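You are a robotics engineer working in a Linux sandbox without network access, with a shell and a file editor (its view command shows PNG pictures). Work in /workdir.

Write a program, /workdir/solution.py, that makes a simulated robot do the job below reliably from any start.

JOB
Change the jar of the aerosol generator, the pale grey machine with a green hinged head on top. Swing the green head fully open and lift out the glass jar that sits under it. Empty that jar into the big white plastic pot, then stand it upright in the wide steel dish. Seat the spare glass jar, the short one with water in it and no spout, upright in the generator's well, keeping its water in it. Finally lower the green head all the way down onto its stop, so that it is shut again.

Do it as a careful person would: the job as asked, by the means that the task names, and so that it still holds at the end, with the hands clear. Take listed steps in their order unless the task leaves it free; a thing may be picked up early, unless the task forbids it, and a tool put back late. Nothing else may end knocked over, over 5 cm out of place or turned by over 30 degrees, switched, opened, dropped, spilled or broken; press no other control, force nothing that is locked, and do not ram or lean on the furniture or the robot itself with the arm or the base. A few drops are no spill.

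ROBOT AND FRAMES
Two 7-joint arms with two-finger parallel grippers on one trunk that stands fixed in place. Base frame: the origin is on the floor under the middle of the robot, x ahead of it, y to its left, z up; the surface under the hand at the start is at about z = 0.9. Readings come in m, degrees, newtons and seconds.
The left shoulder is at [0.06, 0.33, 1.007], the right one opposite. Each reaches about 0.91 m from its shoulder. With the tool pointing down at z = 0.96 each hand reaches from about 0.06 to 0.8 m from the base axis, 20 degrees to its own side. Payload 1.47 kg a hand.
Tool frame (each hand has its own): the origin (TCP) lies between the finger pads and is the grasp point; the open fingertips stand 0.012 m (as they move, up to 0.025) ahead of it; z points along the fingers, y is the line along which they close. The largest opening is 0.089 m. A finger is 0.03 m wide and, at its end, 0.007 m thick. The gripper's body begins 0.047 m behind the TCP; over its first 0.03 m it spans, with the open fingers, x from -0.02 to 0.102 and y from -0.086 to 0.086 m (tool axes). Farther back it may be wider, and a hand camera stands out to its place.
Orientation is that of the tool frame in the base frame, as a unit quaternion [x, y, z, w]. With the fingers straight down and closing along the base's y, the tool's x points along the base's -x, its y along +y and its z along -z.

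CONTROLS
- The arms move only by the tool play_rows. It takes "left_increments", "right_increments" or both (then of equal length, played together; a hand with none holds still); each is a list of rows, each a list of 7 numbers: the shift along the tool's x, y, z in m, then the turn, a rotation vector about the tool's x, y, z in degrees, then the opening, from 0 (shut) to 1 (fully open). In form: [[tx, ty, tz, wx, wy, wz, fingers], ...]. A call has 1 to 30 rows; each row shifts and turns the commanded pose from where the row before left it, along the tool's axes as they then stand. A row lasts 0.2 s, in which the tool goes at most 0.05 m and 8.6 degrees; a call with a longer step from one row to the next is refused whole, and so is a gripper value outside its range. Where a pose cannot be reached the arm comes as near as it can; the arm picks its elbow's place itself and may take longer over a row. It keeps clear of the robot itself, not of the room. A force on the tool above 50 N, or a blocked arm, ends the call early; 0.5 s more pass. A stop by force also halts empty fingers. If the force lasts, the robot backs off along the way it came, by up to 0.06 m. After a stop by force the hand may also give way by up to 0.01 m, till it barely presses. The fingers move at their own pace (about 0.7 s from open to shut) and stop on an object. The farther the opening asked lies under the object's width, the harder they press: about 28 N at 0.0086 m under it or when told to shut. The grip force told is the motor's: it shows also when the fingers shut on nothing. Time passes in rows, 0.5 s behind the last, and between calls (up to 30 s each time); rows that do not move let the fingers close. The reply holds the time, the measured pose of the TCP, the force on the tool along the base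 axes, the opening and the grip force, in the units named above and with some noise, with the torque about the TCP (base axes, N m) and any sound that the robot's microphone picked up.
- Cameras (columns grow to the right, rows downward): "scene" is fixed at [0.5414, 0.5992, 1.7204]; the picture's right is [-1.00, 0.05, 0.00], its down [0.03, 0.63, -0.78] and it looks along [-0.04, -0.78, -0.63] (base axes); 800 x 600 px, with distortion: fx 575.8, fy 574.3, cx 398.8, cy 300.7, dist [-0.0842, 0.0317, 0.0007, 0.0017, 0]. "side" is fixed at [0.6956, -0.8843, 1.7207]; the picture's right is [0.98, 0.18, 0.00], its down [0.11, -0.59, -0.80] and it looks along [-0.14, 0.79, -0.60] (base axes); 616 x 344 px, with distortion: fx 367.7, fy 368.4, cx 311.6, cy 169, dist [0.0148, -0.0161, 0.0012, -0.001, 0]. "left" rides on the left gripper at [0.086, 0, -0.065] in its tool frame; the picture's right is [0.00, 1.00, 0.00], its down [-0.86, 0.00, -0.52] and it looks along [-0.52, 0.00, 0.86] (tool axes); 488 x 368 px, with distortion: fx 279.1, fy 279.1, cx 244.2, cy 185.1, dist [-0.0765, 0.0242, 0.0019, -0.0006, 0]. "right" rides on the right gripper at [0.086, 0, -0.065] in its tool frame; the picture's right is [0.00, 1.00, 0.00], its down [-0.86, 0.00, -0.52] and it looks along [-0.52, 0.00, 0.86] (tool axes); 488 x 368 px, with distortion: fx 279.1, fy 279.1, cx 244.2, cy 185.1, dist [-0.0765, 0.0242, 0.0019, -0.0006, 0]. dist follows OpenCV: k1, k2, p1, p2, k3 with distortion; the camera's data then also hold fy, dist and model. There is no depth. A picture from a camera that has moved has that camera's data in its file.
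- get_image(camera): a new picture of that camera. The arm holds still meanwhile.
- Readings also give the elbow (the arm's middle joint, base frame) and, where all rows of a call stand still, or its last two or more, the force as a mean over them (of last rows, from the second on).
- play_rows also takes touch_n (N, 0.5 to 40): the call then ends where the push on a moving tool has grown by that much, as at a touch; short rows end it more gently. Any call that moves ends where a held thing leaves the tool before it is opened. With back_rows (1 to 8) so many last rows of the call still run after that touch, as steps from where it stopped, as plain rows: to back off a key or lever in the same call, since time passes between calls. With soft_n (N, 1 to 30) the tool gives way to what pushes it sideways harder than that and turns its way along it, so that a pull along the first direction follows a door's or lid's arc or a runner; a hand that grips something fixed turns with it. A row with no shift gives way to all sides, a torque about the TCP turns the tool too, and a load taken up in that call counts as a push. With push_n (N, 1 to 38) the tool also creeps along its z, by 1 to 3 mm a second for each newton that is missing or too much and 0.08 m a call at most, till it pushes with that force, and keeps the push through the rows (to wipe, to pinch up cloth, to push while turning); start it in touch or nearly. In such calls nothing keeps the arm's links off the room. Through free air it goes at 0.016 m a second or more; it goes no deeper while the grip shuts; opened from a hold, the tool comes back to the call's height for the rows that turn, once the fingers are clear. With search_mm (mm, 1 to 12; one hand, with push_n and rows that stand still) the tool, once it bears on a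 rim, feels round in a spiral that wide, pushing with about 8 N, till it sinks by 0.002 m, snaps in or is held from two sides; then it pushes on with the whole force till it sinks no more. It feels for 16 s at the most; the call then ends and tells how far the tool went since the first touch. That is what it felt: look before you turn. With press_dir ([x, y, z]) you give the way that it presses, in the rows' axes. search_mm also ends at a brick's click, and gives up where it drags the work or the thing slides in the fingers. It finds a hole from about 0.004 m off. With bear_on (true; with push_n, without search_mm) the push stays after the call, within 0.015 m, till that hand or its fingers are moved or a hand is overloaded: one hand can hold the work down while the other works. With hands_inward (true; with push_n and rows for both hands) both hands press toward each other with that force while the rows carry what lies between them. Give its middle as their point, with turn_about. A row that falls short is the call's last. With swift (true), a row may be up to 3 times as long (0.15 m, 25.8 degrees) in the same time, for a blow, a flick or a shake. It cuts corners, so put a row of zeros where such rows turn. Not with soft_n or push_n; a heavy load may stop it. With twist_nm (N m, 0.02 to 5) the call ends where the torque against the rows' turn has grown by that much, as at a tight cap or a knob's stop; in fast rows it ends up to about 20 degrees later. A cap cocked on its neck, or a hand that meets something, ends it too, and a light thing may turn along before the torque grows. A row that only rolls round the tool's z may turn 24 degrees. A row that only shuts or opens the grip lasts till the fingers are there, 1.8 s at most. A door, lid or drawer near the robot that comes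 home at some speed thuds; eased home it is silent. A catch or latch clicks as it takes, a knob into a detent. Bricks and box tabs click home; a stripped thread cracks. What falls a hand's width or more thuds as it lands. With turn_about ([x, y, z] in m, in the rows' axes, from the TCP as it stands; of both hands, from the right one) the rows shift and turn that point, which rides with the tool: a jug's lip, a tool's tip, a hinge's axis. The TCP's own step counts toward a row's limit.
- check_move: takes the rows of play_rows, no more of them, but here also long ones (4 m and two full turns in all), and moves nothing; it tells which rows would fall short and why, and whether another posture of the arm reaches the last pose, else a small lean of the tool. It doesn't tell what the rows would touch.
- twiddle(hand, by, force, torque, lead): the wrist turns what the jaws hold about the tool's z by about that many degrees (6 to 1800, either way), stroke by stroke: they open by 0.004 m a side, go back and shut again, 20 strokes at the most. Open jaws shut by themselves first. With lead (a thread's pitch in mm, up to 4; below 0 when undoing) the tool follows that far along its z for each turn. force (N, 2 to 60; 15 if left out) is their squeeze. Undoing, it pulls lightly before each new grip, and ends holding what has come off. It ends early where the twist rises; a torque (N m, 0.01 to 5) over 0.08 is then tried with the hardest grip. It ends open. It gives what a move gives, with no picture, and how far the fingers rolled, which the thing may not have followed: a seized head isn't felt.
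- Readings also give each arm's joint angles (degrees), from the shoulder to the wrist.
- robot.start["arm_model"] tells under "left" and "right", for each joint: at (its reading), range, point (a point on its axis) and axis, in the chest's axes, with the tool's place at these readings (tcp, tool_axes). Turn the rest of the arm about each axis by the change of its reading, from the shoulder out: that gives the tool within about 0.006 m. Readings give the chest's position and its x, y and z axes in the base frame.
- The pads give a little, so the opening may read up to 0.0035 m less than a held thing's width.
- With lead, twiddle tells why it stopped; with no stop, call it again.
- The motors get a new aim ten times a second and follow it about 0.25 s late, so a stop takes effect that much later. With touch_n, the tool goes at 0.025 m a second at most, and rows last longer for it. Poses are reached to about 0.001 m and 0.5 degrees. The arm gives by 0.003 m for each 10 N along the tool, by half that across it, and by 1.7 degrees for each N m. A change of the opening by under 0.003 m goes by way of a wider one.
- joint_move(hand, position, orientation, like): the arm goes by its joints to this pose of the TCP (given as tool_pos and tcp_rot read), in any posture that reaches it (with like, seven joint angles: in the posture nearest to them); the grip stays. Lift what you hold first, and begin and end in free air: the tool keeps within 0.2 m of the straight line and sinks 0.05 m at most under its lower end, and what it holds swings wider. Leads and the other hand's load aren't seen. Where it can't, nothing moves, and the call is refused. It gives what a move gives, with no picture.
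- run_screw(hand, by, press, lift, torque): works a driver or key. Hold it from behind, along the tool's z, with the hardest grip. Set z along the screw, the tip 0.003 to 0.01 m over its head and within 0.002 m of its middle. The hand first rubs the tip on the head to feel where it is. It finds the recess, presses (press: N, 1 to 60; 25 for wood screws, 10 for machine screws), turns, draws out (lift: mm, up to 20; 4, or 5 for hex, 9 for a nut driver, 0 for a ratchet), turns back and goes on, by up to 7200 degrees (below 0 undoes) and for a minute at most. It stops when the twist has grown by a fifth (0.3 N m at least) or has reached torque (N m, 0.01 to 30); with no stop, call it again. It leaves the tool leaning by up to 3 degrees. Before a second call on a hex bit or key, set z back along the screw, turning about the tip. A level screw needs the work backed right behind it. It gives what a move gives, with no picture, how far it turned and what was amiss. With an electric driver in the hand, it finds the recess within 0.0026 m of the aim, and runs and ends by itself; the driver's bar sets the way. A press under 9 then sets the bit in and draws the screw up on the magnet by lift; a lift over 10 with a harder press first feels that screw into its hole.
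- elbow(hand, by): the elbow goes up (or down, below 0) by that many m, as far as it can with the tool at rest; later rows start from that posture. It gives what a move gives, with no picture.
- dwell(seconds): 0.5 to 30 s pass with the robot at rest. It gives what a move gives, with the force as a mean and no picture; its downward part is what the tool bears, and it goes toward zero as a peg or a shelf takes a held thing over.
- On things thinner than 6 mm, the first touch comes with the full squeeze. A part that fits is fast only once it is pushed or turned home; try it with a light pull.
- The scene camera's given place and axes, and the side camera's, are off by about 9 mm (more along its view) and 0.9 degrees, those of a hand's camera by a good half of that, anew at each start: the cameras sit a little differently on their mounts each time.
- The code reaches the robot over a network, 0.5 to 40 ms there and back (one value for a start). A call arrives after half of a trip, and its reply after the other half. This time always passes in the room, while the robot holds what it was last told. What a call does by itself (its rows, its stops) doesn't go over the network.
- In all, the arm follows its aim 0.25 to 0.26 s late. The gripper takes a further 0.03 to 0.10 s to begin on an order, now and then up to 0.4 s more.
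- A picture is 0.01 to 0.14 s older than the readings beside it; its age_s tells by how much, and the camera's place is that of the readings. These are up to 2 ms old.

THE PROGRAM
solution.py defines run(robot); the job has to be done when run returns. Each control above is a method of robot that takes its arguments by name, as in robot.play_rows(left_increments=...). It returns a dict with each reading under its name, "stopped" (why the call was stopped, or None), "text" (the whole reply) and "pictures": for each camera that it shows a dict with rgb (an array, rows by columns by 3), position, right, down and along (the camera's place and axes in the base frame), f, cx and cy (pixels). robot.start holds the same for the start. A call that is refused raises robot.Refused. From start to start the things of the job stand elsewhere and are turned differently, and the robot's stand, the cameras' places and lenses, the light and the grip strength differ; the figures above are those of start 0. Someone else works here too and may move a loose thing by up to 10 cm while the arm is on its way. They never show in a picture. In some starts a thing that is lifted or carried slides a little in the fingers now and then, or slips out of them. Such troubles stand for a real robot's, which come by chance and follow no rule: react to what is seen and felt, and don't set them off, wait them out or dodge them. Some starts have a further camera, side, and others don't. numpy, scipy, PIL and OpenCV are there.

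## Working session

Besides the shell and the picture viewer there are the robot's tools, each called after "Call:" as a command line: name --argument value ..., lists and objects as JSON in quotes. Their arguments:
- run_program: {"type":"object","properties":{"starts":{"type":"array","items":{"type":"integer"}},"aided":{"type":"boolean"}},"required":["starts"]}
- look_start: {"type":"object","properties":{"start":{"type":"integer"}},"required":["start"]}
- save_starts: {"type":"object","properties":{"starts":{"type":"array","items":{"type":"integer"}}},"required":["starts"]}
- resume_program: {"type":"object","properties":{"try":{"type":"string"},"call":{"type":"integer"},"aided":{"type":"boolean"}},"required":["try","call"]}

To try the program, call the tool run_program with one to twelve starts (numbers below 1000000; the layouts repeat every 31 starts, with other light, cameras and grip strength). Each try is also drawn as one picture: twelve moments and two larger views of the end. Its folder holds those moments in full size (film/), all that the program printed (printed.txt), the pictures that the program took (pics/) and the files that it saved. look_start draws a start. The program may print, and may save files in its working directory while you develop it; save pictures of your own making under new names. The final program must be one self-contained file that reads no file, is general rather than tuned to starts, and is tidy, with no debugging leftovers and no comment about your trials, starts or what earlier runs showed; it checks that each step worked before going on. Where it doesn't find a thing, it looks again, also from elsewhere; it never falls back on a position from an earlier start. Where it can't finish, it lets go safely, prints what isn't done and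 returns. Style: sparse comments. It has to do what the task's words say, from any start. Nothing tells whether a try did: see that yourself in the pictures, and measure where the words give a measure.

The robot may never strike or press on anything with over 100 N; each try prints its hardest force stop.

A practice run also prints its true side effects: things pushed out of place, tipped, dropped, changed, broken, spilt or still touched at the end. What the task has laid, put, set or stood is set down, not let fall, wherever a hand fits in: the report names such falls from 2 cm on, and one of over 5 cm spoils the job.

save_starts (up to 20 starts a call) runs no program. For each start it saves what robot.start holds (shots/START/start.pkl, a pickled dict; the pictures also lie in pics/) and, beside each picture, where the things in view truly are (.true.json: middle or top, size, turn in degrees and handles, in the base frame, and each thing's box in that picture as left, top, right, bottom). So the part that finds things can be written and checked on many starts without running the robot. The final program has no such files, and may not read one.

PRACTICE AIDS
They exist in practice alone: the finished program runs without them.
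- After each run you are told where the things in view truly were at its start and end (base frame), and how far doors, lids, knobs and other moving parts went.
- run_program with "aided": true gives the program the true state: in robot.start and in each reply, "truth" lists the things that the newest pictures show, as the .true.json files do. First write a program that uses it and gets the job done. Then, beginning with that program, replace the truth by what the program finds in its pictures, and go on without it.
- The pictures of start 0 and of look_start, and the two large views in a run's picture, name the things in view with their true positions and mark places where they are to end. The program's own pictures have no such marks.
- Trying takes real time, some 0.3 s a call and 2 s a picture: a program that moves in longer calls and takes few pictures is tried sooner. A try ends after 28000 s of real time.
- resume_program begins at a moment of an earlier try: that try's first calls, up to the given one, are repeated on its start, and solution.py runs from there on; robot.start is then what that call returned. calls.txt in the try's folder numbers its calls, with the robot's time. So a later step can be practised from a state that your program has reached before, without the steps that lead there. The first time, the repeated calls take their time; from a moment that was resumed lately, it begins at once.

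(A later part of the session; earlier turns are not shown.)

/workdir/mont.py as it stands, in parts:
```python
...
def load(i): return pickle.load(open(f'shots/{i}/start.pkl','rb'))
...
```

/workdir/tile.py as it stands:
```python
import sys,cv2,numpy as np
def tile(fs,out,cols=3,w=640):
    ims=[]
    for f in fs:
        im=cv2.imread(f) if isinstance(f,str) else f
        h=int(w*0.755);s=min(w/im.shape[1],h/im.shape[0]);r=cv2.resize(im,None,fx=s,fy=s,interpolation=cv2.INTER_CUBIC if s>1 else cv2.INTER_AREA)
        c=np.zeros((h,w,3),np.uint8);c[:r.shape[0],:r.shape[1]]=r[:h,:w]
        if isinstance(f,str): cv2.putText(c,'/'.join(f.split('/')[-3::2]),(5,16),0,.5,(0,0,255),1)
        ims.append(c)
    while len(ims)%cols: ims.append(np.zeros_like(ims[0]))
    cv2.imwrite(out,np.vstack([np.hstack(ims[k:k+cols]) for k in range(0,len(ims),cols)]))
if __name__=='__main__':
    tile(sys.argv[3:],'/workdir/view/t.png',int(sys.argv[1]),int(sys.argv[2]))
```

Call:
run_program --starts '[1021,1018,249,250,256,273]' --aided true

```text
start 1021: the program ran to its end; ended at 353 s after 188 calls; force stops 0; side effects: none; picture: runs/042_start1021/film.png
truly, at the start (base frame, m): generator head middle [0.824, 0.11, 1.091], turned to -0.0 degrees (shut 0.0, open 100.0); generator jar middle [0.805, 0.11, 1.039], turned -90.0 degrees; waste water pot middle [0.414, -0.163, 0.965], turned -14.0 degrees; steel parts dish middle [0.343, 0.236, 0.921], turned -100.0 degrees; spare jar middle [0.678, 0.295, 0.939], turned 13.0 degrees; well of the generator top [0.805, 0.11, 1.0], turned -90.0 degrees; absolute filter middle [0.595, -0.36, 0.95], turned -86.0 degrees; clogged filter middle [0.62, -0.27, 0.95], turned -77.0 degrees; coarse filter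 middle [0.615, -0.455, 0.95], turned -99.0 degrees; memory card middle [0.58, -0.18, 0.902], turned -78.0 degrees
truly, at the end (base frame, m): generator head middle [0.824, 0.11, 1.091], turned to -0.0 degrees (shut 0.0, open 100.0); generator jar middle [0.343, 0.237, 0.953], turned -39.0 degrees; waste water pot middle [0.414, -0.163, 0.965], turned -14.0 degrees; steel parts dish middle [0.343, 0.236, 0.921], turned -100.0 degrees; spare jar middle [0.805, 0.11, 1.039], turned -7.0 degrees; well of the generator top [0.805, 0.11, 1.0], turned -90.0 degrees
truly, parts that move: generator head turns from 0 (shut) to 100 (open) degrees: -0 at the start, -0 to 100 on the way, -0 at the end; cleaner spray trigger turns from 0 (shut) to 20 (open) degrees: -0 at the start, -0 to -0 on the way, -0 at the end; generator switch turns from -12 (shut) to 12 (open) degrees: -12 at the start, -12 to -12 on the way, -12 at the end; fan speed dial turns from -120 (shut) to 120 (open) degrees: -120 at the start, -120 to -120 on the way, -120 at the end; fan switch turns from -12 (shut) to 12 (open) degrees: -12 at the start, -12 to -12 on the way, -12 at the end; lab balance tare button slides from 0 (shut) to 2 (open) mm: -0 at the start, -0 to -0 on the way, -0 at the end
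cpu 65 pics 46

start 1018: the program ran to its end; ended at 386 s after 193 calls; force stops 0; side effects: none; picture: runs/042_start1018/film.png
truly, at the start (base frame, m): generator head middle [0.774, 0.01, 1.091], turned to -0.0 degrees (shut 0.0, open 100.0); generator jar middle [0.755, 0.01, 1.039], turned -90.0 degrees; waste water pot middle [0.354, -0.469, 0.965], turned -67.0 degrees; steel parts dish middle [0.379, -0.125, 0.921], turned 162.0 degrees; spare jar middle [0.258, 0.168, 0.939], turned -38.0 degrees; well of the generator top [0.755, 0.01, 1.0], turned -90.0 degrees
truly, at the end (base frame, m): generator head middle [0.774, 0.01, 1.091], turned to -0.0 degrees (shut 0.0, open 100.0); generator jar middle [0.38, -0.126, 0.953], turned -118.0 degrees; waste water pot middle [0.354, -0.469, 0.965], turned -67.0 degrees; steel parts dish middle [0.379, -0.125, 0.921], turned 162.0 degrees; spare jar middle [0.755, 0.01, 1.039], turned -122.0 degrees; well of the generator top [0.755, 0.01, 1.0], turned -90.0 degrees
truly, parts that move: generator head turns from 0 (shut) to 100 (open) degrees: -0 at the start, -0 to 100 on the way, -0 at the end; cleaner spray trigger turns from 0 (shut) to 20 (open) degrees: -0 at the start, -0 to -0 on the way, -0 at the end; lab balance side door slides from 0 (shut) to 108 (open) mm: 0 at the start, 0 to 0 on the way, 0 at the end; generator switch turns from -12 (shut) to 12 (open) degrees: -12 at the start, -12 to -12 on the way, -12 at the end; fan speed dial turns from -120 (shut) to 120 (open) degrees: -120 at the start, -120 to -120 on the way, -120 at the end; fan switch turns from -12 (shut) to 12 (open) degrees: -12 at the start, -12 to -12 on the way, -12 at the end; lab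 balance tare button slides from 0 (shut) to 2 (open) mm: -0 at the start, -0 to -0 on the way, -0 at the end
cpu 81 pics 46

start 249: the program ran to its end; ended at 460 s after 233 calls; force stops 0; side effects: none; picture: runs/042_start249/film.png
truly, at the start (base frame, m): generator head middle [0.774, 0.01, 1.091], turned to -0.0 degrees (shut 0.0, open 100.0); generator jar middle [0.755, 0.01, 1.039], turned -90.0 degrees; waste water pot middle [0.365, -0.466, 0.965], turned -14.0 degrees; steel parts dish middle [0.29, 0.034, 0.921], turned 156.0 degrees; spare jar middle [0.446, 0.395, 0.939], turned 51.0 degrees; well of the generator top [0.755, 0.01, 1.0], turned -90.0 degrees; clogged filter middle [0.57, -0.37, 0.95], turned -77.0 degrees; absolute filter middle [0.545, -0.46, 0.95], turned -86.0 degrees; memory card middle [0.53, -0.28, 0.902], turned -78.0 degrees; coarse filter middle [0.565, -0.555, 0.95], turned -99.0 degrees; test record card middle [0.53, -0.13, 0.901], turned -90.0 degrees; memory card middle [0.62, -0.265, 0.902], turned -107.0 degrees
truly, at the end (base frame, m): generator head middle [0.774, 0.01, 1.091], turned to -0.0 degrees (shut 0.0, open 100.0); generator jar middle [0.289, 0.033, 0.953], turned -70.0 degrees; waste water pot middle [0.365, -0.466, 0.965], turned -14.0 degrees; steel parts dish middle [0.29, 0.034, 0.921], turned 156.0 degrees; spare jar middle [0.755, 0.009, 1.039], turned -17.0 degrees; well of the generator top [0.755, 0.01, 1.0], turned -90.0 degrees
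truly, parts that move: generator head turns from 0 (shut) to 100 (open) degrees: -0 at the start, -0 to 100 on the way, -0 at the end; cleaner spray trigger turns from 0 (shut) to 20 (open) degrees: -0 at the start, -0 to -0 on the way, -0 at the end; generator switch turns from -12 (shut) to 12 (open) degrees: -12 at the start, -12 to -12 on the way, -12 at the end; fan speed dial turns from -120 (shut) to 120 (open) degrees: -120 at the start, -120 to -120 on the way, -120 at the end; fan switch turns from -12 (shut) to 12 (open) degrees: -12 at the start, -12 to -12 on the way, -12 at the end; lab balance side door slides from 0 (shut) to 108 (open) mm: 0 at the start, 0 to 0 on the way, 0 at the end; lab balance tare button slides from 0 (shut) to 2 (open) mm: -0 at the start, -0 to -0 on the way, -0 at the end; top drawer slides from 0 (shut) to 475 (open) mm: 0 at the start, 0 to 0 on the way, 0 at the end
  held 121 [-0.8, -0.1, 0.6] h 55 tilt -8/7
cpu 100 pics 56

start 250: the program ran to its end; ended at 349 s after 189 calls; force stops 0; side effects: none; picture: runs/042_start250/film.png
truly, at the start (base frame, m): generator head middle [0.824, 0.16, 1.091], turned to -0.0 degrees (shut 0.0, open 100.0); generator jar middle [0.805, 0.16, 1.039], turned -90.0 degrees; waste water pot middle [0.361, -0.141, 0.965], turned -137.0 degrees; steel parts dish middle [0.411, 0.093, 0.921], turned -99.0 degrees; spare jar middle [0.536, 0.336, 0.939], turned -131.0 degrees; well of the generator top [0.805, 0.16, 1.0], turned -90.0 degrees; absolute filter middle [0.595, -0.31, 0.95], turned -86.0 degrees; coarse filter middle [0.615, -0.405, 0.95], turned -99.0 degrees; clogged filter middle [0.62, -0.22, 0.95], turned -77.0 degrees
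truly, at the end (base frame, m): generator head middle [0.824, 0.16, 1.091], turned to -0.0 degrees (shut 0.0, open 100.0); generator jar middle [0.411, 0.095, 0.953], turned -76.0 degrees; waste water pot middle [0.361, -0.141, 0.965], turned -137.0 degrees; steel parts dish middle [0.411, 0.093, 0.921], turned -99.0 degrees; spare jar middle [0.806, 0.159, 1.039], turned -154.0 degrees; well of the generator top [0.805, 0.16, 1.0], turned -90.0 degrees
truly, parts that move: generator head turns from 0 (shut) to 100 (open) degrees: -0 at the start, -0 to 100 on the way, -0 at the end; cleaner spray trigger turns from 0 (shut) to 20 (open) degrees: -0 at the start, -0 to -0 on the way, -0 at the end; generator switch turns from -12 (shut) to 12 (open) degrees: -12 at the start, -12 to -12 on the way, -12 at the end; fan speed dial turns from -120 (shut) to 120 (open) degrees: -120 at the start, -120 to -120 on the way, -120 at the end; fan switch turns from -12 (shut) to 12 (open) degrees: -12 at the start, -12 to -12 on the way, -12 at the end
cpu 66 pics 46

start 256: the program ran to its end; ended at 414 s after 211 calls; force stops 0; side effects: none; picture: runs/042_start256/film.png
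truly, at the start (base frame, m): generator head middle [0.724, -0.04, 1.091], turned to -0.0 degrees (shut 0.0, open 100.0); generator jar middle [0.705, -0.04, 1.039], turned -90.0 degrees; waste water pot middle [0.233, -0.448, 0.965], turned -3.0 degrees; steel parts dish middle [0.251, 0.062, 0.921], turned 95.0 degrees; spare jar middle [0.535, 0.117, 0.939], turned -167.0 degrees; well of the generator top [0.705, -0.04, 1.0], turned -90.0 degrees
truly, at the end (base frame, m): generator head middle [0.724, -0.04, 1.091], turned to -0.0 degrees (shut 0.0, open 100.0); generator jar middle [0.251, 0.062, 0.953], turned 89.0 degrees; waste water pot middle [0.233, -0.448, 0.965], turned -3.0 degrees; steel parts dish middle [0.251, 0.062, 0.921], turned 95.0 degrees; spare jar middle [0.707, -0.042, 1.039], turned 150.0 degrees; well of the generator top [0.705, -0.04, 1.0], turned -90.0 degrees
truly, parts that move: generator head turns from 0 (shut) to 100 (open) degrees: -0 at the start, -0 to 100 on the way, -0 at the end; cleaner spray trigger turns from 0 (shut) to 20 (open) degrees: -0 at the start, -0 to -0 on the way, -0 at the end; generator switch turns from -12 (shut) to 12 (open) degrees: -12 at the start, -12 to -12 on the way, -12 at the end; lab oven heat dial turns from 0 (shut) to 270 (open) degrees: 0 at the start, 0 to 0 on the way, 0 at the end; lab oven door turns from 0 (shut) to 110 (open) degrees: 0 at the start, 0 to 0 on the way, 0 at the end; lab balance tare button slides from 0 (shut) to 2 (open) mm: -0 at the start, -0 to -0 on the way, -0 at the end; fan speed dial turns from -120 (shut) to 120 (open) degrees: -120 at the start, -120 to -120 on the way, -120 at the end; fan switch turns from -12 (shut) to 12 (open) degrees: -12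 at the start, -12 to -12 on the way, -12 at the end
reach 87 left 2.8 [0.4, 0.9, 0.2, 0.0] pit32 pic-2 pou-82 asi67 dow-134
  find 130 old jar True [-4.6, 0.0, 0.0]
  pinch 178 False 0.0565 [ 0.5 -1.   5.4]
cpu 90 pics 49

start 273: the program ran to its end; ended at 373 s after 193 calls; force stops 0; side effects: none; picture: runs/042_start273/film.png
truly, at the start (base frame, m): generator head middle [0.774, 0.16, 1.091], turned to -0.0 degrees (shut 0.0, open 100.0); generator jar middle [0.755, 0.16, 1.039], turned -90.0 degrees; waste water pot middle [0.353, -0.121, 0.965], turned 66.0 degrees; steel parts dish middle [0.3, 0.178, 0.921], turned -78.0 degrees; spare jar middle [0.542, 0.295, 0.939], turned -2.0 degrees; well of the generator top [0.755, 0.16, 1.0], turned -90.0 degrees; absolute filter middle [0.545, -0.31, 0.95], turned -86.0 degrees; coarse filter middle [0.565, -0.405, 0.95], turned -99.0 degrees; clogged filter middle [0.57, -0.22, 0.95], turned -77.0 degrees; memory card middle [0.53, -0.13, 0.902], turned -78.0 degrees
truly, at the end (base frame, m): generator head middle [0.774, 0.16, 1.091], turned to -0.0 degrees (shut 0.0, open 100.0); generator jar middle [0.299, 0.178, 0.953], turned 122.0 degrees; waste water pot middle [0.353, -0.121, 0.965], turned 66.0 degrees; steel parts dish middle [0.3, 0.178, 0.921], turned -78.0 degrees; spare jar middle [0.756, 0.162, 1.039], turned 1.0 degrees; well of the generator top [0.755, 0.16, 1.0], turned -90.0 degrees
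truly, parts that move: generator head turns from 0 (shut) to 100 (open) degrees: -0 at the start, -0 to 100 on the way, -0 at the end; cleaner spray trigger turns from 0 (shut) to 20 (open) degrees: -0 at the start, -0 to -0 on the way, -0 at the end; lab balance side door slides from 0 (shut) to 108 (open) mm: 0 at the start, 0 to 0 on the way, 0 at the end; lab balance tare button slides from 0 (shut) to 2 (open) mm: -0 at the start, -0 to -0 on the way, -0 at the end; generator switch turns from -12 (shut) to 12 (open) degrees: -12 at the start, -12 to -12 on the way, -12 at the end; fan speed dial turns from -120 (shut) to 120 (open) degrees: -120 at the start, -120 to -120 on the way, -120 at the end; fan switch turns from -12 (shut) to 12 (open) degrees: -12 at the start, -12 to -12 on the way, -12 at the end
  UNWIND 185 1.2 [0.0, 0.0, 0.0, 0.0] 
cpu 81 pics 46
```

```bash
cd /workdir && cat lg.py | head -40; sed -n 170,200p runs/042_start256/calls.txt | cut -c1-260; ls runs/042_start256 runs/042_start256/pics | head -80
```

```text
import pickle,cv2,numpy as np,glob
from tile import tile
def log(r): return pickle.load(open(glob.glob(f'/workdir/runs/{r}/log.pkl')[0],'rb'))
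def bgr(e): return np.ascontiguousarray((e['pic'] if 'pic' in e else e)['rgb'][:,:,::-1])
def lab(im,t):
    im=im.copy();cv2.putText(im,str(t),(5,16),0,.5,(0,0,255),1);return im
if __name__=='__main__':
    import sys
    L=log(sys.argv[1]);idx=[int(a) for a in sys.argv[4:]]
    tile([lab(bgr(L[i]),f"{i} {L[i]['tag'][-28:]}") for i in idx],'/workdir/view/t.png',int(sys.argv[2]),int(sys.argv[3]))
170 348.1 s play_rows
171 348.9 s elbow
172 349.0 s get_image
173 350.8 s play_rows
174 350.8 s get_image
175 352.4 s play_rows
176 353.2 s play_rows
177 355.7 s play_rows
178 356.6 s play_rows
179 358.6 s play_rows
180 360.3 s play_rows
181 360.4 s get_image
182 363.0 s play_rows
183 363.8 s elbow
184 364.7 s play_rows
185 365.5 s elbow
186 365.6 s get_image
187 366.7 s play_rows
188 366.8 s get_image
189 368.2 s play_rows
190 369.1 s play_rows
191 371.6 s play_rows
192 373.1 s play_rows
193 377.1 s play_rows
194 383.6 s play_rows
195 386.8 s play_rows
196 388.9 s play_rows
197 389.9 s play_rows
198 391.4 s play_rows
199 392.3 s play_rows
200 394.1 s play_rows
runs/042_start256:
calls.txt
film
film.png
log.pkl
mounts.pkl
pics
printed.txt
solution.py

runs/042_start256/pics:
000_left.json
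000_left.png
000_right.json
000_right.png
000_scene.json
000_scene.png
000_side.json
000_side.png
011_scene.json
011_scene.png
012_side.json
012_side.png
018_left.json
018_left.png
024_left.json
024_left.png
030_left.json
030_left.png
036_left.json
036_left.png
048_right.json
048_right.png
054_right.json
054_right.png
060_right.json
060_right.png
066_right.json
066_right.png
078_left.json
078_left.png
080_left.json
080_left.png
101_left.json
101_left.png
108_left.json
108_left.png
111_left.json
111_left.png
114_left.json
114_left.png
116_left.json
116_left.png
119_left.json
119_left.png
123_left.json
123_left.png
124_scene.json
124_scene.png
125_side.json
125_side.png
127_left.json
127_left.png
128_scene.json
128_scene.png
129_side.json
129_side.png
137_left.json
137_left.png
138_left.json
138_left.png
142_left.json
142_left.png
143_scene.json
143_scene.png
144_side.json
144_side.png
147_left.json
147_left.png
148_scene.json
```

```bash
cd /workdir && cat src/a_core.py src/c_hand.py dev_wrap.py
```

```text
"""Changes the jar of the aerosol generator."""
from contextlib import suppress
from itertools import product

import cv2
import numpy as np
from scipy import ndimage
from scipy.optimize import least_squares
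from scipy.spatial.transform import Rotation

TABLE = 0.9
UP = np.array([0.0, 0.0, 1.0])
SIDES = ("left", "right")

JAR_R, JAR_H = 0.034, 0.079
WATER_R, WATER_LEVEL, JAR_FLOOR = 0.032, 0.021, 0.005
POT_R, POT_H = 0.061, 0.13
DISH_R, DISH_H, DISH_FLOOR = 0.074, 0.042, 0.014
OLD, SPARE, POT, DISH = "old jar", "spare jar", "pot", "dish"
SIZES = {OLD: (JAR_R, JAR_H), SPARE: (JAR_R, JAR_H), POT: (POT_R, POT_H), DISH: (DISH_R, DISH_H)}

# The generator's frame: origin in the middle of the well's floor, x toward the hinge.
WELL_H = 0.1
RING_R, RING_H = 0.0439, 0.0185
PIVOT = np.array([0.089, 0.0, 0.09])
PINCH = np.array([-0.064, 0.0, 0.094])
PLATE = np.array([[-0.0492, -0.0394, 0.0824], [0.0936, 0.0394, 0.1]])
PLATE_ROUNDING = 0.004
TAB_WIDTH = 0.036
HEAD_OPEN = 100.0

MAX_OPENING = 0.0886
GRIP_HEIGHT = 0.046
CARRY_Z = 1.075
CLEAR = 0.055


class Failure(Exception):
    pass


class Slipped(Exception):
    pass


# ---------------------------------------------------------------- geometry

def vec(x, y, z):
    return np.stack(np.broadcast_arrays(x, y, z), -1).astype(float)


def heading(azimuth):
    a = np.radians(azimuth)
    return vec(np.cos(a), np.sin(a), 0.0)


def turn(axis, degrees):
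    return Rotation.from_rotvec(np.asarray(axis) * np.radians(degrees)[..., None]).as_matrix()


def apply(rot, v):
    return (rot @ np.asarray(v)[..., None])[..., 0]


def facing(azimuth, pitch):
    """Tool axes with the fingers closing level and the camera on top; pitch is downward."""
    a, p = np.radians(azimuth), np.radians(pitch)
    x = vec(np.sin(p) * np.cos(a), np.sin(p) * np.sin(a), np.cos(p))
    z = vec(np.cos(p) * np.cos(a), np.cos(p) * np.sin(a), -np.sin(p))
    return np.stack([x, np.cross(z, x), z], -1)


def rotvec(rot):
    return Rotation.from_matrix(rot).as_rotvec()


def wrap(degrees):
    return (np.asarray(degrees) + 180.0) % 360.0 - 180.0


def tip_ahead(opening):
    """How far the fingertips stand ahead of the TCP; they swing on 55 mm links."""
    return np.sqrt(0.055 ** 2 - (0.0355 - (MAX_OPENING - opening) / 2) ** 2) - 0.030


def line(a, b):
    """The straight path between two poses, as a function on 0..1."""
    spin = rotvec(np.swapaxes(a[1], -1, -2) @ b[1])
    return lambda t: (a[0] + (b[0] - a[0]) * t, a[1] @ Rotation.from_rotvec(spin * t).as_matrix())


def steps_for(path, step, degrees):
    poses = [path(t) for t in np.linspace(0, 1, 7)]
    most = 0.0
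    for (p0, r0), (p1, r1) in zip(poses, poses[1:]):
        angle = np.linalg.norm(rotvec(np.swapaxes(r0, -1, -2) @ r1), axis=-1).max()
        most = max(most, np.linalg.norm(p1 - p0, axis=-1).max() / step, np.degrees(angle) / degrees)
    return max(1, int(np.ceil(6 * most)))


def above(foot, azimuth=0.0, back=0.0):
    return foot * [1, 1, 0] + UP * CARRY_Z - heading(azimuth) * back


def in_well(foot):
    return foot[2] > TABLE + WELL_H / 2


def pour_foot(pot, azimuth, aside):
    return pot + UP * (POT_H + 0.025) - heading(azimuth + aside) * (JAR_R + 0.012)


class Generator:
    def __init__(self, well, yaw, angle=0.0):
        self.well, self.yaw, self.angle = np.array(well, float), float(yaw), float(angle)
        self.axes = turn(UP, self.yaw)

    def door(self, azimuth):
        """Where a jar's foot passes on its way into or out of the well."""
        return above(self.well, self.yaw + wrap(azimuth - self.yaw) / 2, 0.12)

    def point(self, local):
        return self.well + np.asarray(local) @ self.axes.T

    def head_point(self, local, angle):
        return self.point(PIVOT + (np.asarray(local) - PIVOT) @ turn([0, 1, 0], angle).T)

    def head_frame(self):
        return self.head_point([0, 0, 0], self.angle), self.axes @ turn([0, 1, 0], self.angle)

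    def view_pose(self, angle):
        t = angle / HEAD_OPEN
        return self.point([-0.14 + 0.11 * t, 0, 0.17 + 0.065 * t]), facing(self.yaw, 24.0 - 21.0 * t)

    def pinch_pose(self, angle, back=0.0, tilt=12.0):
        """The fingertips on the tab's edges; the tab swivels between them as the head swings."""
        rot = facing(self.yaw, tilt * (1 - angle / HEAD_OPEN) - 5.0 * angle / HEAD_OPEN)
        depth = 0.004 - 0.001 * angle / HEAD_OPEN
        return self.head_point(PINCH, angle) + rot @ [0.009, 0, depth - tip_ahead(TAB_WIDTH) - back], rot

    def swing(self, start, end):
        return lambda t: self.pinch_pose(start + (end - start) * t)

    def press_pose(self, stop, gap):
        """Shut fingertips `gap` off the head where it lies on a stop, on the side that pushes it there."""
        if stop == HEAD_OPEN:
            rot, edge = facing(self.yaw, -5.0), self.head_point([-0.042, 0, 0.083 - gap], stop)
        else:
            rot, edge = facing(self.yaw, 25.0), self.head_point([-0.06, 0, 0.098 + gap], stop)
        return edge + rot @ [0.015, 0, -tip_ahead(0.0)], rot


class Grasp:
    """A jar in the fingers: the tool's pitch with the jar upright, and the TCP from the jar's foot."""

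    def __init__(self, pitch, ahead=-0.003, height=GRIP_HEIGHT, level=WATER_LEVEL, rim=JAR_H):
        self.pitch, self.ahead, self.height, self.level, self.rim = pitch, ahead, height, level, rim

    def pose(self, foot, azimuth, back=0.0):
        rot = facing(azimuth, self.pitch)
        return foot + heading(azimuth) * self.ahead + UP * self.height - rot[..., 2] * back, rot

    def carry(self, foot0, azimuth0, foot1, azimuth1):
        return lambda t: self.pose(foot0 + (foot1 - foot0) * t, azimuth0 + wrap(azimuth1 - azimuth0) * t)

    def pouring(self, pot, azimuth, aside, tilt):
        """The jar tipped about its lip over the pot, `aside` degrees off the way the hand points."""
        way = heading(azimuth + aside)
        lip = pot + UP * (POT_H + max(JAR_H * np.cos(np.radians(tilt)) + 0.025, 0.05)) - way * 0.012
        p, rot = self.pose(lip - UP * JAR_H - way * JAR_R, azimuth)
        tip = turn(np.cross(UP, way), tilt)
        return lip + apply(tip, p - lip), tip @ rot


# ---------------------------------------------------------------- arm model and planning

# Balls round the links: link, middle from the shoulder with all joints at zero, radius. Offsets count both ways.
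LINK_BALLS = np.array([[link, x, s * y, z, r] for link, x, y, z, r in (
    (0, 0, 0, -0.2, 0.06), (0, 0, 0, -0.1, 0.056), (1, 0, 0, 0, 0.062),
    (2, 0, 0.06, 0, 0.058), (2, 0, 0.07, 0.06, 0.05), (2, 0, 0.035, 0.125, 0.058), (2, 0, 0, 0.19, 0.056),
    (3, 0.02, 0, 0.25, 0.06), (3, 0.052, 0, 0.293, 0.058),
    (4, 0.052, 0.06, 0.293, 0.052), (4, 0.03, 0.065, 0.35, 0.048), (4, -0.01, 0.03, 0.41, 0.055),
    (4, -0.025, 0, 0.45, 0.052),
    (5, -0.025, 0, 0.52, 0.05), (5, -0.025, 0.04, 0.58, 0.042), (5, -0.025, 0.04, 0.635, 0.047),
    (6, -0.025, 0, 0.635, 0.05), (6, -0.065, 0, 0.635, 0.046), (6, -0.101, 0, 0.625, 0.046),
    (6, -0.101, 0, 0.68, 0.045)) for s in ((1, -1) if y else (1,))])
# Balls round the hand in the tool frame.
HAND_BALLS = np.array(
    [[0, 0, -0.16, 0.047], [0.092, 0, -0.076, 0.02], [0.06, 0, -0.105, 0.016], [-0.044, 0, -0.102, 0.022]]
    + [[0, s * y, z, r] for s in (1, -1) for y, z, r in (
        (0.02, -0.108, 0.038), (0.064, -0.062, 0.022), (0.026, -0.068, 0.021),
        (0.056, -0.03, 0.016), (0.046, -0.002, 0.014))])
MAST_BALLS = np.array([[-0.08, 0, z, 0.04] for z in np.arange(0.8, 1.5, 0.06)] + [[-0.07, 0, 1.56, 0.12]])


class Arm:
    """Kinematics for many postures at once (rows of q, in radians)."""

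    def __init__(self, start, side):
        model = start["arm_model"][side]
        chest_axes = np.array(start["chest axes"]).T
        chest = np.array(start["chest position"])
        self.zero = np.radians(model["at"])
        self.low, self.high = np.radians(model["range"]).T
        self.points = np.array(model["point"]) @ chest_axes.T + chest
        axes = np.array(model["axis"]) @ chest_axes.T
        self.axes = axes / np.linalg.norm(axes, axis=1)[:, None]
        self.cross = np.array([np.cross(np.eye(3), a) for a in self.axes])
        self.tcp = chest_axes @ model["tcp"] + chest
        self.tool = Rotation.from_matrix(chest_axes @ np.array(model["tool_axes"]).T).as_matrix()
        self.shoulder = self.points[1]
        self.link = np.r_[LINK_BALLS[:, 0].astype(int), [7] * len(HAND_BALLS)]
        self.radii = np.r_[LINK_BALLS[:, 4], HAND_BALLS[:, 3]]
        rots, shifts = self.frames(np.zeros((1, 7)))
        links = LINK_BALLS[:, 0].astype(int)
        middles = LINK_BALLS[:, 1:4] + self.shoulder - shifts[0, links]
        self.middles = np.r_[apply(np.swapaxes(rots[0, links], 1, 2), middles),
                             self.tcp + HAND_BALLS[:, :3] @ self.tool.T]

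    def frames(self, q):
        rots, shifts = [np.broadcast_to(np.eye(3), (len(q), 3, 3))], [np.zeros((len(q), 3))]
        for i, k in enumerate(self.cross):
            a = (q[:, i] - self.zero[i])[:, None, None]
            rots.append(rots[-1] @ (np.eye(3) + np.sin(a) * k + (1 - np.cos(a)) * (k @ k)))
            shifts.append(shifts[-1] + (rots[-2] - rots[-1]) @ self.points[i])
        return np.stack(rots, 1), np.stack(shifts, 1)

    def pose(self, q):
        rots, shifts = self.frames(q)
        return rots[:, 7] @ self.tcp + shifts[:, 7], rots[:, 7] @ self.tool

    def balls(self, q):
        rots, shifts = self.frames(q)
        return np.einsum("nbij,bj->nbi", rots[:, self.link], self.middles) + shifts[:, self.link]

    def rates(self, q):
        """The tool's pose, how each joint moves it, and how each joint lifts the elbow."""
        rots, shifts = self.frames(q)
        p = rots[:, 7] @ self.tcp + shifts[:, 7]
        axes = np.einsum("nbij,bj->nbi", rots[:, :7], self.axes)
        points = np.einsum("nbij,bj->nbi", rots[:, :7], self.points) + shifts[:, :7]
        lift = np.cross(axes, points[:, 3:4] - points)[..., 2] * (np.arange(7) < 3)
        return (p, rots[:, 7] @ self.tool), np.concatenate([np.cross(axes, p[:, None] - points), axes], 2), lift

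    @staticmethod
    def least_change(rates, motion):
        square = np.swapaxes(rates, 1, 2) @ rates + 1e-5 * np.eye(6)
        return (rates @ np.linalg.solve(square, motion[..., None]))[..., 0]

    def toward(self, q, pose, rounds=2):
        """Least-change steps to a pose, as the robot takes them; gives the postures and their misses."""
        for k in range(rounds + 1):
            (p, rot), rates, _ = self.rates(q)
            error = np.c_[pose[0] - p, rotvec(pose[1] @ np.swapaxes(rot, 1, 2))]
            if k == rounds:
                return q, np.linalg.norm(error * [1, 1, 1, 0.2, 0.2, 0.2], axis=1)
            dq = self.least_change(rates, error)
            q = np.clip(q + dq / np.maximum(1.0, np.abs(dq).max(1, keepdims=True) / 0.6), self.low, self.high)

    def raising(self, q):
        """The postures on the elbow's way up, with the tool at rest; it stops just short of the top."""
        pose, postures, heights = self.pose(q), [], []
        for _ in range(11):
            rots, shifts = self.frames(q)
            postures.append(q)
            heights.append(rots[:, 3, 2] @ self.points[3] + shifts[:, 3, 2])
            _, rates, lift = self.rates(q)
            way = lift - self.least_change(rates, np.einsum("nj,njk->nk", lift, rates))
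            q = self.toward(q + 0.25 * way / (np.linalg.norm(way, axis=1, keepdims=True) + 1e-9), pose, 1)[0]
        left = np.max(heights, 0) - heights
        last = np.argmax(left < 0.0035, 0) * (left[0] > 0.005)
        return [np.array(postures)[last * k // 3, np.arange(len(q))] for k in (1, 2, 3)]


def box_distance(points, low, high):
    d = np.maximum(np.asarray(low) - points, points - np.asarray(high))
    return np.linalg.norm(np.maximum(d, 0), axis=-1) + np.minimum(d.max(-1), 0)


class Room:
    """What the arms have to keep clear of."""
    CELL = 0.01
    CORNER = np.array([0.1, -0.9, TABLE])
    SHAPE = (90, 180, 45)

    def __init__(self):
        self.generator = None
        self.feet = {}
        self.heights = self.clutter = None

    @classmethod
    def cells(cls):
        x, y = (np.indices(cls.SHAPE[:2]) + 0.5) * cls.CELL
        return cls.CORNER + vec(x, y, 0.0)

    @classmethod
    def gaps(cls, name, foot):
        return np.linalg.norm((cls.cells() - foot)[..., :2], axis=2) - SIZES[name][0]

    def set_clutter(self, heights):
        self.heights = heights
        free = (np.arange(self.SHAPE[2]) + 0.5) * self.CELL > heights[..., None]
        self.clutter = (ndimage.distance_transform_edt(free) * self.CELL - 0.002).astype(np.float32)

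    def trim_clutter(self):
        """Clutter is mapped wider than it is; this takes a cell off it close round the things of the job."""
        near = np.min([self.gaps(*thing) for thing in self.feet.items()], 0) < 0.06
        self.set_clutter(np.where(near, ndimage.minimum_filter(self.heights, 3), self.heights))

    def distance(self, points, ignore=()):
        d = box_distance(points, [0.14, -2, 0], [2, 2, TABLE])
        if self.clutter is None:
            d = np.minimum(d, box_distance(points, [0.22, -2, 0], [2, 2, TABLE + 0.15]))
            d = np.minimum(d, 0.68 - points[..., 0])
        else:
            cells = (points - self.CORNER) / self.CELL - 0.5
            outside = np.linalg.norm(cells - np.clip(cells, 0, np.array(self.SHAPE) - 1), axis=-1) * self.CELL
            field = ndimage.map_coordinates(self.clutter, np.moveaxis(cells, -1, 0), order=1, mode="nearest")
            d = np.minimum(d, field + outside)
        if self.generator is None:
            return np.minimum(d, 0.45 - points[..., 0] + np.maximum(0.35 - np.abs(points[..., 1]), 0))
        local = (points - self.generator.well) @ self.generator.axes
        boxes = [([-0.09, -0.09, -0.1], [0.115, 0.09, 0.0]),  # body
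                 ([0.055, -0.05, 0.0], [0.115, 0.05, 0.11]),  # hinge post
                 ([0.045, -2, 0.37], [1, 2, 1]),  # shelf
                 ([0.2, -2, -1], [1, 2, 1]),  # wall
                 ([-0.28, 0.7, -1], [1, 2, 1])]  # tall apparatus at the bench's far end
        for low, high in boxes:
            d = np.minimum(d, box_distance(local, low, high))
        if "head" not in ignore:
            local = PIVOT + (local - PIVOT) @ turn([0, 1, 0], self.generator.angle)
            d = np.minimum(d, box_distance(local, [-0.078, -0.042, 0.08], [0.095, 0.042, 0.125]))
            d = np.minimum(d, box_distance(local, [0.011, -0.005, 0.014], [0.021, 0.005, 0.08]))  # dip tube
        for name, foot in self.feet.items():
            if name not in ignore:
                radius, height = SIZES[name]
                side = np.linalg.norm(points[..., :2] - foot[:2], axis=-1) - radius
                top = points[..., 2] - foot[2] - height
                d = np.minimum(d, np.hypot(np.maximum(side, 0), np.maximum(top, 0))
                               + np.minimum(np.maximum(side, top), 0))
< truncated lines 341-352 >
...  self.worst = np.zeros((len(q), 4))
        self.extra = np.zeros(len(q))

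    def __getitem__(self, name):
        return self.choices[name]

    def cost(self):
        return ((self.worst ** 2) @ [4.0, 2.0, 2.0, 1.0] + self.extra
                + self.TOO_COSTLY * (self.worst[:, :3].max(1) >= 1))

    def select(self, index):
        self.q, self.worst, self.extra = self.q[index], self.worst[index], self.extra[index]
        self.choices = {name: values[index] for name, values in self.choices.items()}

    def keep(self, count):
        self.select(np.argsort(self.cost())[:count])

    def branch(self, count):
        self.select(np.arange(count) % len(self.q))
        return count

    def best(self):
        cost = self.cost()
        k = int(np.argmin(cost))
        choices = {name: values[k] for name, values in self.choices.items()}
        return dict(choices, cost=cost[k], worst=self.worst[k], q=self.q[k])

    def crowding(self, q, ignore=(), loaded=False):
        """Nearness to the room, to the robot itself and to the joints' ends; 1 means touching."""
        arm = self.arm
        balls, radii, link = arm.balls(q), arm.radii, arm.link
        if loaded:
            balls = np.concatenate([balls, balls[:, [-1, -6]].mean(1, keepdims=True)], 1)
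            radii, link = np.r_[radii, 0.05], np.r_[link, 7]
        moving = link >= 2
        moving[len(arm.link):] = loaded == "clear"
        gaps = self.room.distance(balls[:, moving], ignore) - radii[moving]
        room = (1 - gaps / np.where(link[moving] == 7, 0.02, 0.045)).max(1)

        def gap(a, ra, b, rb):
            square = (a ** 2).sum(-1)[..., None] + (b ** 2).sum(-1)[..., None, :] - 2 * a @ np.swapaxes(b, -1, -2)
            return (np.sqrt(np.maximum(square, 0)) - ra[:, None] - rb).min((1, 2))

        own = np.minimum(gap(balls[:, link >= 5], radii[link >= 5], balls[:, link <= 2], radii[link <= 2]),
                         gap(balls[:, link == 7], radii[link == 7], balls[:, link == 3], radii[link == 3]))
        own = np.minimum(own, gap(balls[:, link >= 3], radii[link >= 3], self.others[:, :3], self.others[:, 3]) - 0.022)
        wrist = gap(balls[:, link == 7][:, 1:], radii[link == 7][1:], balls[:, link == 5], radii[link == 5])
        ends = np.degrees(np.minimum(q - arm.low, arm.high - q)).min(1)
        if self.room.clutter is None:
            # Turned far out, the shoulder's bulge sweeps the bench's edge, where something may stand.
            ends = np.minimum(ends, 70 + np.degrees(q[:, 0]))
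        return np.c_[room, np.maximum(1 - (own - 0.01) / 0.05, 1 - wrist / 0.03), 1 - (ends - 3) / 22].clip(0)

    def check(self, allowed=0.0, **context):
        crowding = self.crowding(self.q, **context)
        self.worst[:, :3] = np.maximum(self.worst[:, :3], np.where(crowding > allowed, crowding, 0))

    def raise_elbow(self, **context):
        start = self.q
        for self.q in self.arm.raising(start):
            self.check(**context)
        self.extra += 0.03 * np.linalg.norm(self.q - start, axis=1)

    def follow(self, path, stride=1.0, leaving=False, **context):
        """With `leaving`, nearness that is there already isn't counted while it fades."""
        allowed = self.crowding(self.q[:1], **context) + 0.02 if leaving else 0.0
        count = steps_for(path, 0.03 * stride, 7.0 * stride)
        last = path(0.0)
        for t in np.linspace(0, 1, count + 1)[1:]:
            pose = path(t)
            q, miss = self.arm.toward(self.q, pose)
            if np.mean(miss > 0.001) > 0.2:
                q, miss = self.arm.toward(q, pose, 3)
            moved = np.linalg.norm(q - self.q, axis=1)
            size = (np.linalg.norm(pose[0] - last[0], axis=-1) / 0.2 + 0.02
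                    + np.linalg.norm(rotvec(np.swapaxes(last[1], -1, -2) @ pose[1]), axis=-1))
            self.q, last = q, pose
            self.extra += 0.015 * moved + np.where(miss > 0.002, self.TOO_COSTLY, 0)
            self.worst[:, 3] = np.maximum(self.worst[:, 3], (moved / size - 2.5) / 5)
            self.check(allowed * (t < 1), **context)


# ---------------------------------------------------------------- one hand

class Hand:
    PARKED = np.radians([-42.0, -26.0, -15.0, 84.0, -9.0, 116.0, 10.0])

    def __init__(self, job, side):
        self.job, self.robot, self.side = job, job.robot, side
        self.arm = Arm(job.robot.start, side)
        self.fingers = 1.0
        self.aim = self.pose
        self.parked = False
        self.grasp = None

    def read(self, name):
        return np.array(self.job.reading[f"{self.side}_{name}"], float)

    @property
    def pose(self):
        return self.read("tool_pos"), Rotation.from_quat(self.read("tcp_rot")).as_matrix()

    @property
    def q(self):
        return np.radians(self.read("joint angles"))

    @property
    def opening(self):
        return float(self.read("opening"))

    @property
    def azimuth(self):
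        across = self.aim[1][:, 1]
        return float(np.degrees(np.arctan2(across[0], -across[1])))

    @property
    def foot(self):
        return self.aim[0] - self.grasp.pose(0.0, self.azimuth)[0]

    def balls(self, q=None):
        return np.c_[self.arm.balls((self.q if q is None else q)[None])[0], self.arm.radii]

    def shifted(self, shift):
        return self.aim[0] + shift, self.aim[1]

    def backed(self, distance):
        return self.shifted(-self.aim[1][:, 2] * distance)

    def call(self, control, **arguments):
        self.job.reading = control(**arguments)
        if self.grasp and self.opening < 2 * JAR_R - 0.007:
            self.grasp, self.aim = None, self.pose
            raise Slipped
        return self.job.reading["stopped"]

    def rest(self, seconds=0.5):
        self.call(self.robot.dwell, seconds=seconds)

    def play(self, rows, **options):
        return self.call(self.robot.play_rows, **{self.side + "_increments": rows}, **options)

    def set_fingers(self, width):
        self.fingers = float(np.clip(width / MAX_OPENING, 0, 1))
        self.play([[0, 0, 0, 0, 0, 0, self.fingers]] * 3)

    def feel_down(self):
        """Feels round under a light push for the hole that the held thing has just missed."""
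        self.play([[0, 0, 0, 0, 0, 0, self.fingers]] * 3, push_n=5, search_mm=6, press_dir=(-UP @ self.aim[1]).tolist())
        self.aim = self.pose

    def raise_elbow(self):
        if self.call(self.robot.elbow, hand=self.side, by=0.3):
            self.aim = self.pose

    def rows(self, path, step, degrees):
        count = steps_for(path, step, degrees)
        times = np.linspace(0, 1, count + 1)
        if count > 2:
            pace = np.r_[0.3, 0.7, np.ones(count - 1), 0.7, 0.3]
            times = np.r_[0, np.cumsum(pace)] / pace.sum()
        poses = [self.aim] + [path(t) for t in times[1:]]
        rows = []
        for a, b in zip(poses, poses[1:]):
            piece = line(a, b)
            parts = steps_for(piece, 0.049, 8.5)
            for k in range(parts):
                (p0, r0), (p1, r1) = piece(k / parts), piece((k + 1) / parts)
                row = [*(r0.T @ (p1 - p0)), *np.degrees(rotvec(r0.T @ r1)), self.fingers]
                rows.append(([float(v) for v in row], (p1, r1)))
        return rows

    def move(self, path, step=0.03, degrees=6.0, touch=None):
        """Follows a path (or goes straight to a pose); tells whether it got to the end."""
        rows = self.rows(path if callable(path) else line(self.aim, path), step, degrees)
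        options = {"touch_n": touch} if touch else {}
        for k in range(0, len(rows), 30):
            stopped = self.play([row for row, _ in rows[k:k + 30]], **options)
            self.aim = rows[k:k + 30][-1][1]
            p, rot = self.pose
            if (stopped or "out of reach" in self.job.reading["text"] or np.linalg.norm(p - self.aim[0]) > 0.012
                    or np.linalg.norm(rotvec(rot.T @ self.aim[1])) > 0.1):
                self.rest()
                self.aim = self.pose
                return False
        if np.linalg.norm(self.read("ft_force")) < 5:
            # Small errors would add up from move to move.
            self.aim = self.pose[0], self.aim[1]
        return True

    def must(self, path, **options):
        if not self.move(path, **options):
            raise Failure(f"the {self.side} arm was stopped on its way")

    def carrying(self, foot, azimuth=None):
        return self.grasp.carry(self.foot, self.azimuth, foot, self.azimuth if azimuth is None else azimuth)

    def travel(self, plan):
        self.parked = False
        for name in ("via", "entry"):
            if not self.move((plan[name], plan[name + " axes"]), step=0.045, degrees=8.0):
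                return False
            self.raise_elbow()
        return not plan["descent"] or self.move(self.shifted(-UP * plan["descent"]), touch=5)

import pickle,time,sys
np.set_printoptions(precision=4,suppress=True,linewidth=200)
NAMES={POT:'waste water pot',DISH:'steel parts dish',SPARE:'spare jar',OLD:'generator jar'}
def stack():
    f=sys._getframe(2);n=[]
    while f:
        if f.f_code.co_name not in('run','<lambda>','<genexpr>','call','play','must','<module>','_run_code','_run_module_code','run_path','_run_module_as_main','w','f'): n.append(f.f_code.co_name)
        f=f.f_back
    return '.'.join(n[::-1])
class Spy:
    def __init__(s,r):
        s.r=r;s.start=r.start;s.Refused=r.Refused;s.T={};s.log=[];s.last=r.start;s.job=None;s.n=0;s.upd(r.start)
        s.log.append(dict(tag='start',start={k:v for k,v in r.start.items()},truth=dict(s.T)))
    def upd(s,r):
        for t in r.get('truth',[]):
            o=s.T.get(t['name'])
            held=s.job and any(h.grasp for h in s.job.hands) and 'jar' in t['name']
            if o and 'centre' in t and t['name'] not in('generator head','memory card','lab bottle','cap') and not held and np.linalg.norm(np.subtract(t['centre'],o['centre']))>.004 and not('jar' in t['name'] and o.get('held')):
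                print('!! MOVED',t['name'],o['centre'],t['centre'],t.get('tilt'),'t',s.last['time_s'],'call',s.n)
            s.T[t['name']]=dict(t,held=bool(held))
    def foot(s,n):
        t=s.T.get(NAMES[n])
        return np.array(t['centre'][:2]+[t['centre'][2]-JAR_H/2+.0005 if 'jar' in n else TABLE]) if t else np.full(3,np.nan)
    def get_image(s,camera):
        r=s.r.get_image(camera=camera);s.n+=1;s.upd(r);g=[h.grasp for h in s.job.hands if h.grasp]
        s.log.append(dict(tag=stack(),n=s.n,cam=camera,pic=r['pictures'][camera],truth=dict(s.T),seen=[t['name'] for t in r.get('truth',[])],reading={k:v for k,v in s.last.items() if k not in('pictures','truth','arm_model')},grasp=g and dict(vars(g[0])),
            feet=dict(s.job.room.feet),gen=s.job.room.generator and dict(vars(s.job.room.generator)),jar=s.job.jar,emptied=s.job.emptied))
        return r
    def __getattr__(s,name):
        def f(**k):
            r=getattr(s.r,name)(**k);s.n+=1
            if 'time_s' in r: s.last=r
            s.upd(r)
            extra=[l for l in r['text'].split('\n') if l and not l.startswith(('left_','right_','time_s','chest','left joints','right joints')) and l!=r['stopped'] and not(name=='elbow' and 'out of reach' in l)]
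            if (r['stopped'] and 'as much as was asked' not in r['stopped']) or [e for e in extra if 'as much as was' not in e and('heard' in e or 'press_home' not in stack())]:
                side='left' if 'left_increments' in k or k.get('hand')=='left' else 'right';st=r['stopped'] or ''
                print(' *',s.n,stack(),'t',r['time_s'],side[0],r[side+'_tool_pos'],'op',r[side+'_opening'],'TOUCH' if 'as much as was asked' in st else st[:75],[e[:90] for e in extra if 'as much as was' not in e])
            return r
        return f
def spy_method(cls,name,show):
    o=getattr(cls,name)
    def w(self,*a,**k):
        r=o(self,*a,**k);show(self,r,*a);return r
    setattr(cls,name,w)
def pl(b): return '%.1f %s %s'%(b['cost'],b['worst'].round(1).tolist(),' '.join('%s%d'%(k[:3],b[k]) for k in('pitch','pick','pour','aside','down','seat') if k in b))
def mm(v): return (np.asarray(v)*1e3).round(1).tolist()
def big(v,lim): return np.abs(v).max()>lim
spy_method(Job,'reach',lambda j,r,*a:r[1]['cost']>2.5 and print('reach',j.robot.n,r[0].side,pl(r[1])))
spy_method(Job,'planned',lambda j,r,*a:r['cost']>2.5 and print('onward',j.robot.n,pl(r)))
spy_method(Job,'pinch',lambda j,r,h:(not r or abs(h.read('ft_force')).max()>5) and print('  pinch',j.robot.n,r,h.opening,h.read('ft_force')))
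spy_method(Job,'press_home',lambda j,r,h,st:r or print('  press',j.robot.n,r))
spy_method(Job,'lower',lambda j,r,*a:abs(r)>.003 and print('  lower',j.robot.n,'%.1f mm'%(r*1000)))
spy_method(Job,'look_round',lambda j,r,*a:sum(v.hand is not None for v in r)<8 and print('  views',[v.camera[0] for v in r]))
spy_method(Planner,'unwind',lambda j,r,*a:print('  UNWIND',j.job.robot.n,pl(r)))
def true_gen(s):
    t=s.T.get('well of the generator');h=s.T.get('generator head')
    return Generator(t['top'] if t else [np.nan]*3,0,h['now'] if h else np.nan)
def d_survey(e,r,views,*a):
    s=e.job.robot;o={n[:3]:f-s.foot(n) for n,f in e.room.feet.items()};o['gen']=e.room.generator.well-true_gen(s).well;jar=e.job.jar
    if r or big(list(o.values()),.003) or s.n>100: print('  survey',s.n,r,{k:mm(v) for k,v in o.items() if big(v,.002)},'tilt',s.T.get(NAMES[jar],{}).get('tilt'),round(np.degrees(np.arccos(min(1,e.axes[jar][2,2])))))
spy_method(Eyes,'survey',d_survey)
def d_find(e,r,n,h):
    s=e.job.robot;d=e.room.feet[n]-s.foot(n)
    if not r or big(d,.005 if n in RIMS else .0035): print('  find',s.n,n,r,mm(d))
spy_method(Eyes,'find',d_find)
def d_head(e,r,h):
    s=e.job.robot;t=true_gen(s);g=e.room.generator
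    d=g.head_point(PINCH,g.angle)-t.head_point(PINCH,t.angle)
    if not r or big(d,.0025): print('  head',s.n,r,mm(d),round(g.angle,1),t.angle)
spy_method(Eyes,'head',d_head)
def held_err(e,h):
    s=e.job.robot;t=s.T.get(NAMES[e.job.jar]);g=h.grasp
    if not t: return np.zeros(3),0,0
    p,rot=h.pose;az=h.azimuth;tilt=np.degrees(np.arctan2(-rot[2,2],rot[:,2]@heading(az)))-g.pitch
    return p-turn(heading(az+90),tilt)@(g.ahead*heading(az)+(g.height-.0393)*UP)-t['centre'],tilt,t['tilt']
def d_held(e,r,h,*a):
    d,tilt,tt=held_err(e,h)
    if big(d[:2],.003) or abs(d[2])>.004 or abs(abs(tilt)-tt)>3 or abs(h.grasp.height-GRIP_HEIGHT)>.008 and not getattr(e,'told',0): print('  held',e.job.robot.n,mm(d),'h %.0f tilt %.0f/%d'%(h.grasp.height*1e3,tilt,tt));e.told=1
spy_method(Eyes,'held',d_held)
spy_method(Eyes,'well',lambda e,r,h:big(r-true_gen(e.job.robot).well,.0017) and print('  well',e.job.robot.n,mm(r-true_gen(e.job.robot).well)))
_init=Job.__init__
def init(j,r): _init(j,r);r.job=j
Job.__init__=init
_run=run
def run(robot):
    s=Spy(robot);t=time.process_time()
    try: _run(s)
    finally:
        pickle.dump(s.log,open('log.pkl','wb'));pickle.dump(s.job.eyes.mounts,open('mounts.pkl','wb'));print('cpu %.0f'%(time.process_time()-t),'pics',len(s.log))
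```

```bash
cd /workdir && cat runs/042_start256/printed.txt; python - <<'E'
import pickle,numpy as np
L=pickle.load(open('runs/042_start256/log.pkl','rb'))
for i,e in enumerate(L):
    if e.get('n',0)>=160: print(i,e['n'],e['tag'],e['cam'],e['gen'],e['truth']['generator head'].get('now'),e['reading'][e['cam']+'_tool_pos'] if e['cam'] in('left','right') else '', e['reading'].get(e['cam']+'_ft_force'))
E
ls runs/042_start256/pics | tail -16; cat runs/042_start256/pics/174_*.json | head -c 1500
```

```text
reach 87 left 2.8 [0.4, 0.9, 0.2, 0.0] pit32 pic-2 pou-82 asi67 dow-134
  find 130 old jar True [-4.6, 0.0, 0.0]
  pinch 178 False 0.0565 [ 0.5 -1.   5.4]
cpu 90 pics 49
42 162 handle.look_for_jar.find.take right {'well': array([ 0.70449597, -0.04002186,  1.00005899]), 'yaw': 0.3111500540207879, 'angle': 99.99644574270928, 'axes': array([[ 0.99998525, -0.00543057,  0.        ],
       [ 0.00543057,  0.99998525,  0.        ],
       [ 0.        ,  0.        ,  1.        ]])} 100.0 [0.623, -0.0196, 1.1003] [-0.5, 0.4, 0.1]
43 172 swing_head.see_head.head.take left {'well': array([ 0.70449597, -0.04002186,  1.00005899]), 'yaw': 0.3111500540207879, 'angle': 99.99644574270928, 'axes': array([[ 0.99998525, -0.00543057,  0.        ],
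       [ 0.00543057,  0.99998525,  0.        ],
       [ 0.        ,  0.        ,  1.        ]])} 100.0 [0.6759, -0.0413, 1.2331] [-0.2, -0.7, -0.1]
44 174 swing_head.pinch.see_head.head.take left {'well': array([ 0.70437691, -0.04032966,  1.00026954]), 'yaw': 0.2809207188530037, 'angle': 99.75896220790509, 'axes': array([[ 0.99998798, -0.00490297,  0.        ],
       [ 0.00490297,  0.99998798,  0.        ],
       [ 0.        ,  0.        ,  1.        ]])} 100.0 [0.751, -0.0388, 1.2487] [0.7, 0.1, 0.4]
45 181 swing_head.see_head.head.take left {'well': array([ 0.70477398, -0.04052347,  1.00050707]), 'yaw': 0.32004527334431915, 'angle': 99.79283485762204, 'axes': array([[ 0.9999844 , -0.00558581,  0.        ],
       [ 0.00558581,  0.9999844 ,  0.        ],
       [ 0.        ,  0.        ,  1.        ]])} 85.1 [0.6743, -0.041, 1.2348] [0.5, 0.3, -0.1]
46 186 swing_head.see_head.head.take left {'well': array([ 0.70424459, -0.04023098,  1.00048343]), 'yaw': 0.3447545287421899, 'angle': 85.07699756367244, 'axes': array([[ 0.9999819 , -0.00601707,  0.        ],
       [ 0.00601707,  0.9999819 ,  0.        ],
       [ 0.        ,  0.        ,  1.        ]])} 85.1 [0.6579, -0.0401, 1.2266] [-0.7, -0.5, -0.1]
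47 188 swing_head.pinch.see_head.head.take left {'well': array([ 0.70427276, -0.04033461,  1.00067548]), 'yaw': 0.29426629584596903, 'angle': 85.1072825812165, 'axes': array([[ 0.99998681, -0.00513589,  0.        ],
       [ 0.00513589,  0.99998681,  0.        ],
       [ 0.        ,  0.        ,  1.        ]])} 85.1 [0.715, -0.0396, 1.2491] [1.2, 0.4, -0.6]
48 207 swing_head.see_head.head.take left {'well': array([ 0.70442487, -0.04024128,  1.00027692]), 'yaw': 0.1839926281610782, 'angle': 0.0, 'axes': array([[ 0.99999484, -0.00321127,  0.        ],
       [ 0.00321127,  0.99999484,  0.        ],
       [ 0.        ,  0.        ,  1.        ]])} -0.0 [0.5647, -0.0406, 1.1704] [-0.3, -0.3, -0.4]
184_right.json
184_right.png
190_right.json
190_right.png
201_left.json
201_left.png
203_left.json
203_left.png
211_left.json
211_left.png
216_left.json
216_left.png
218_left.json
218_left.png
239_left.json
239_left.pngcat: 'runs/042_start256/pics/174_*.json': No such file or directory
```

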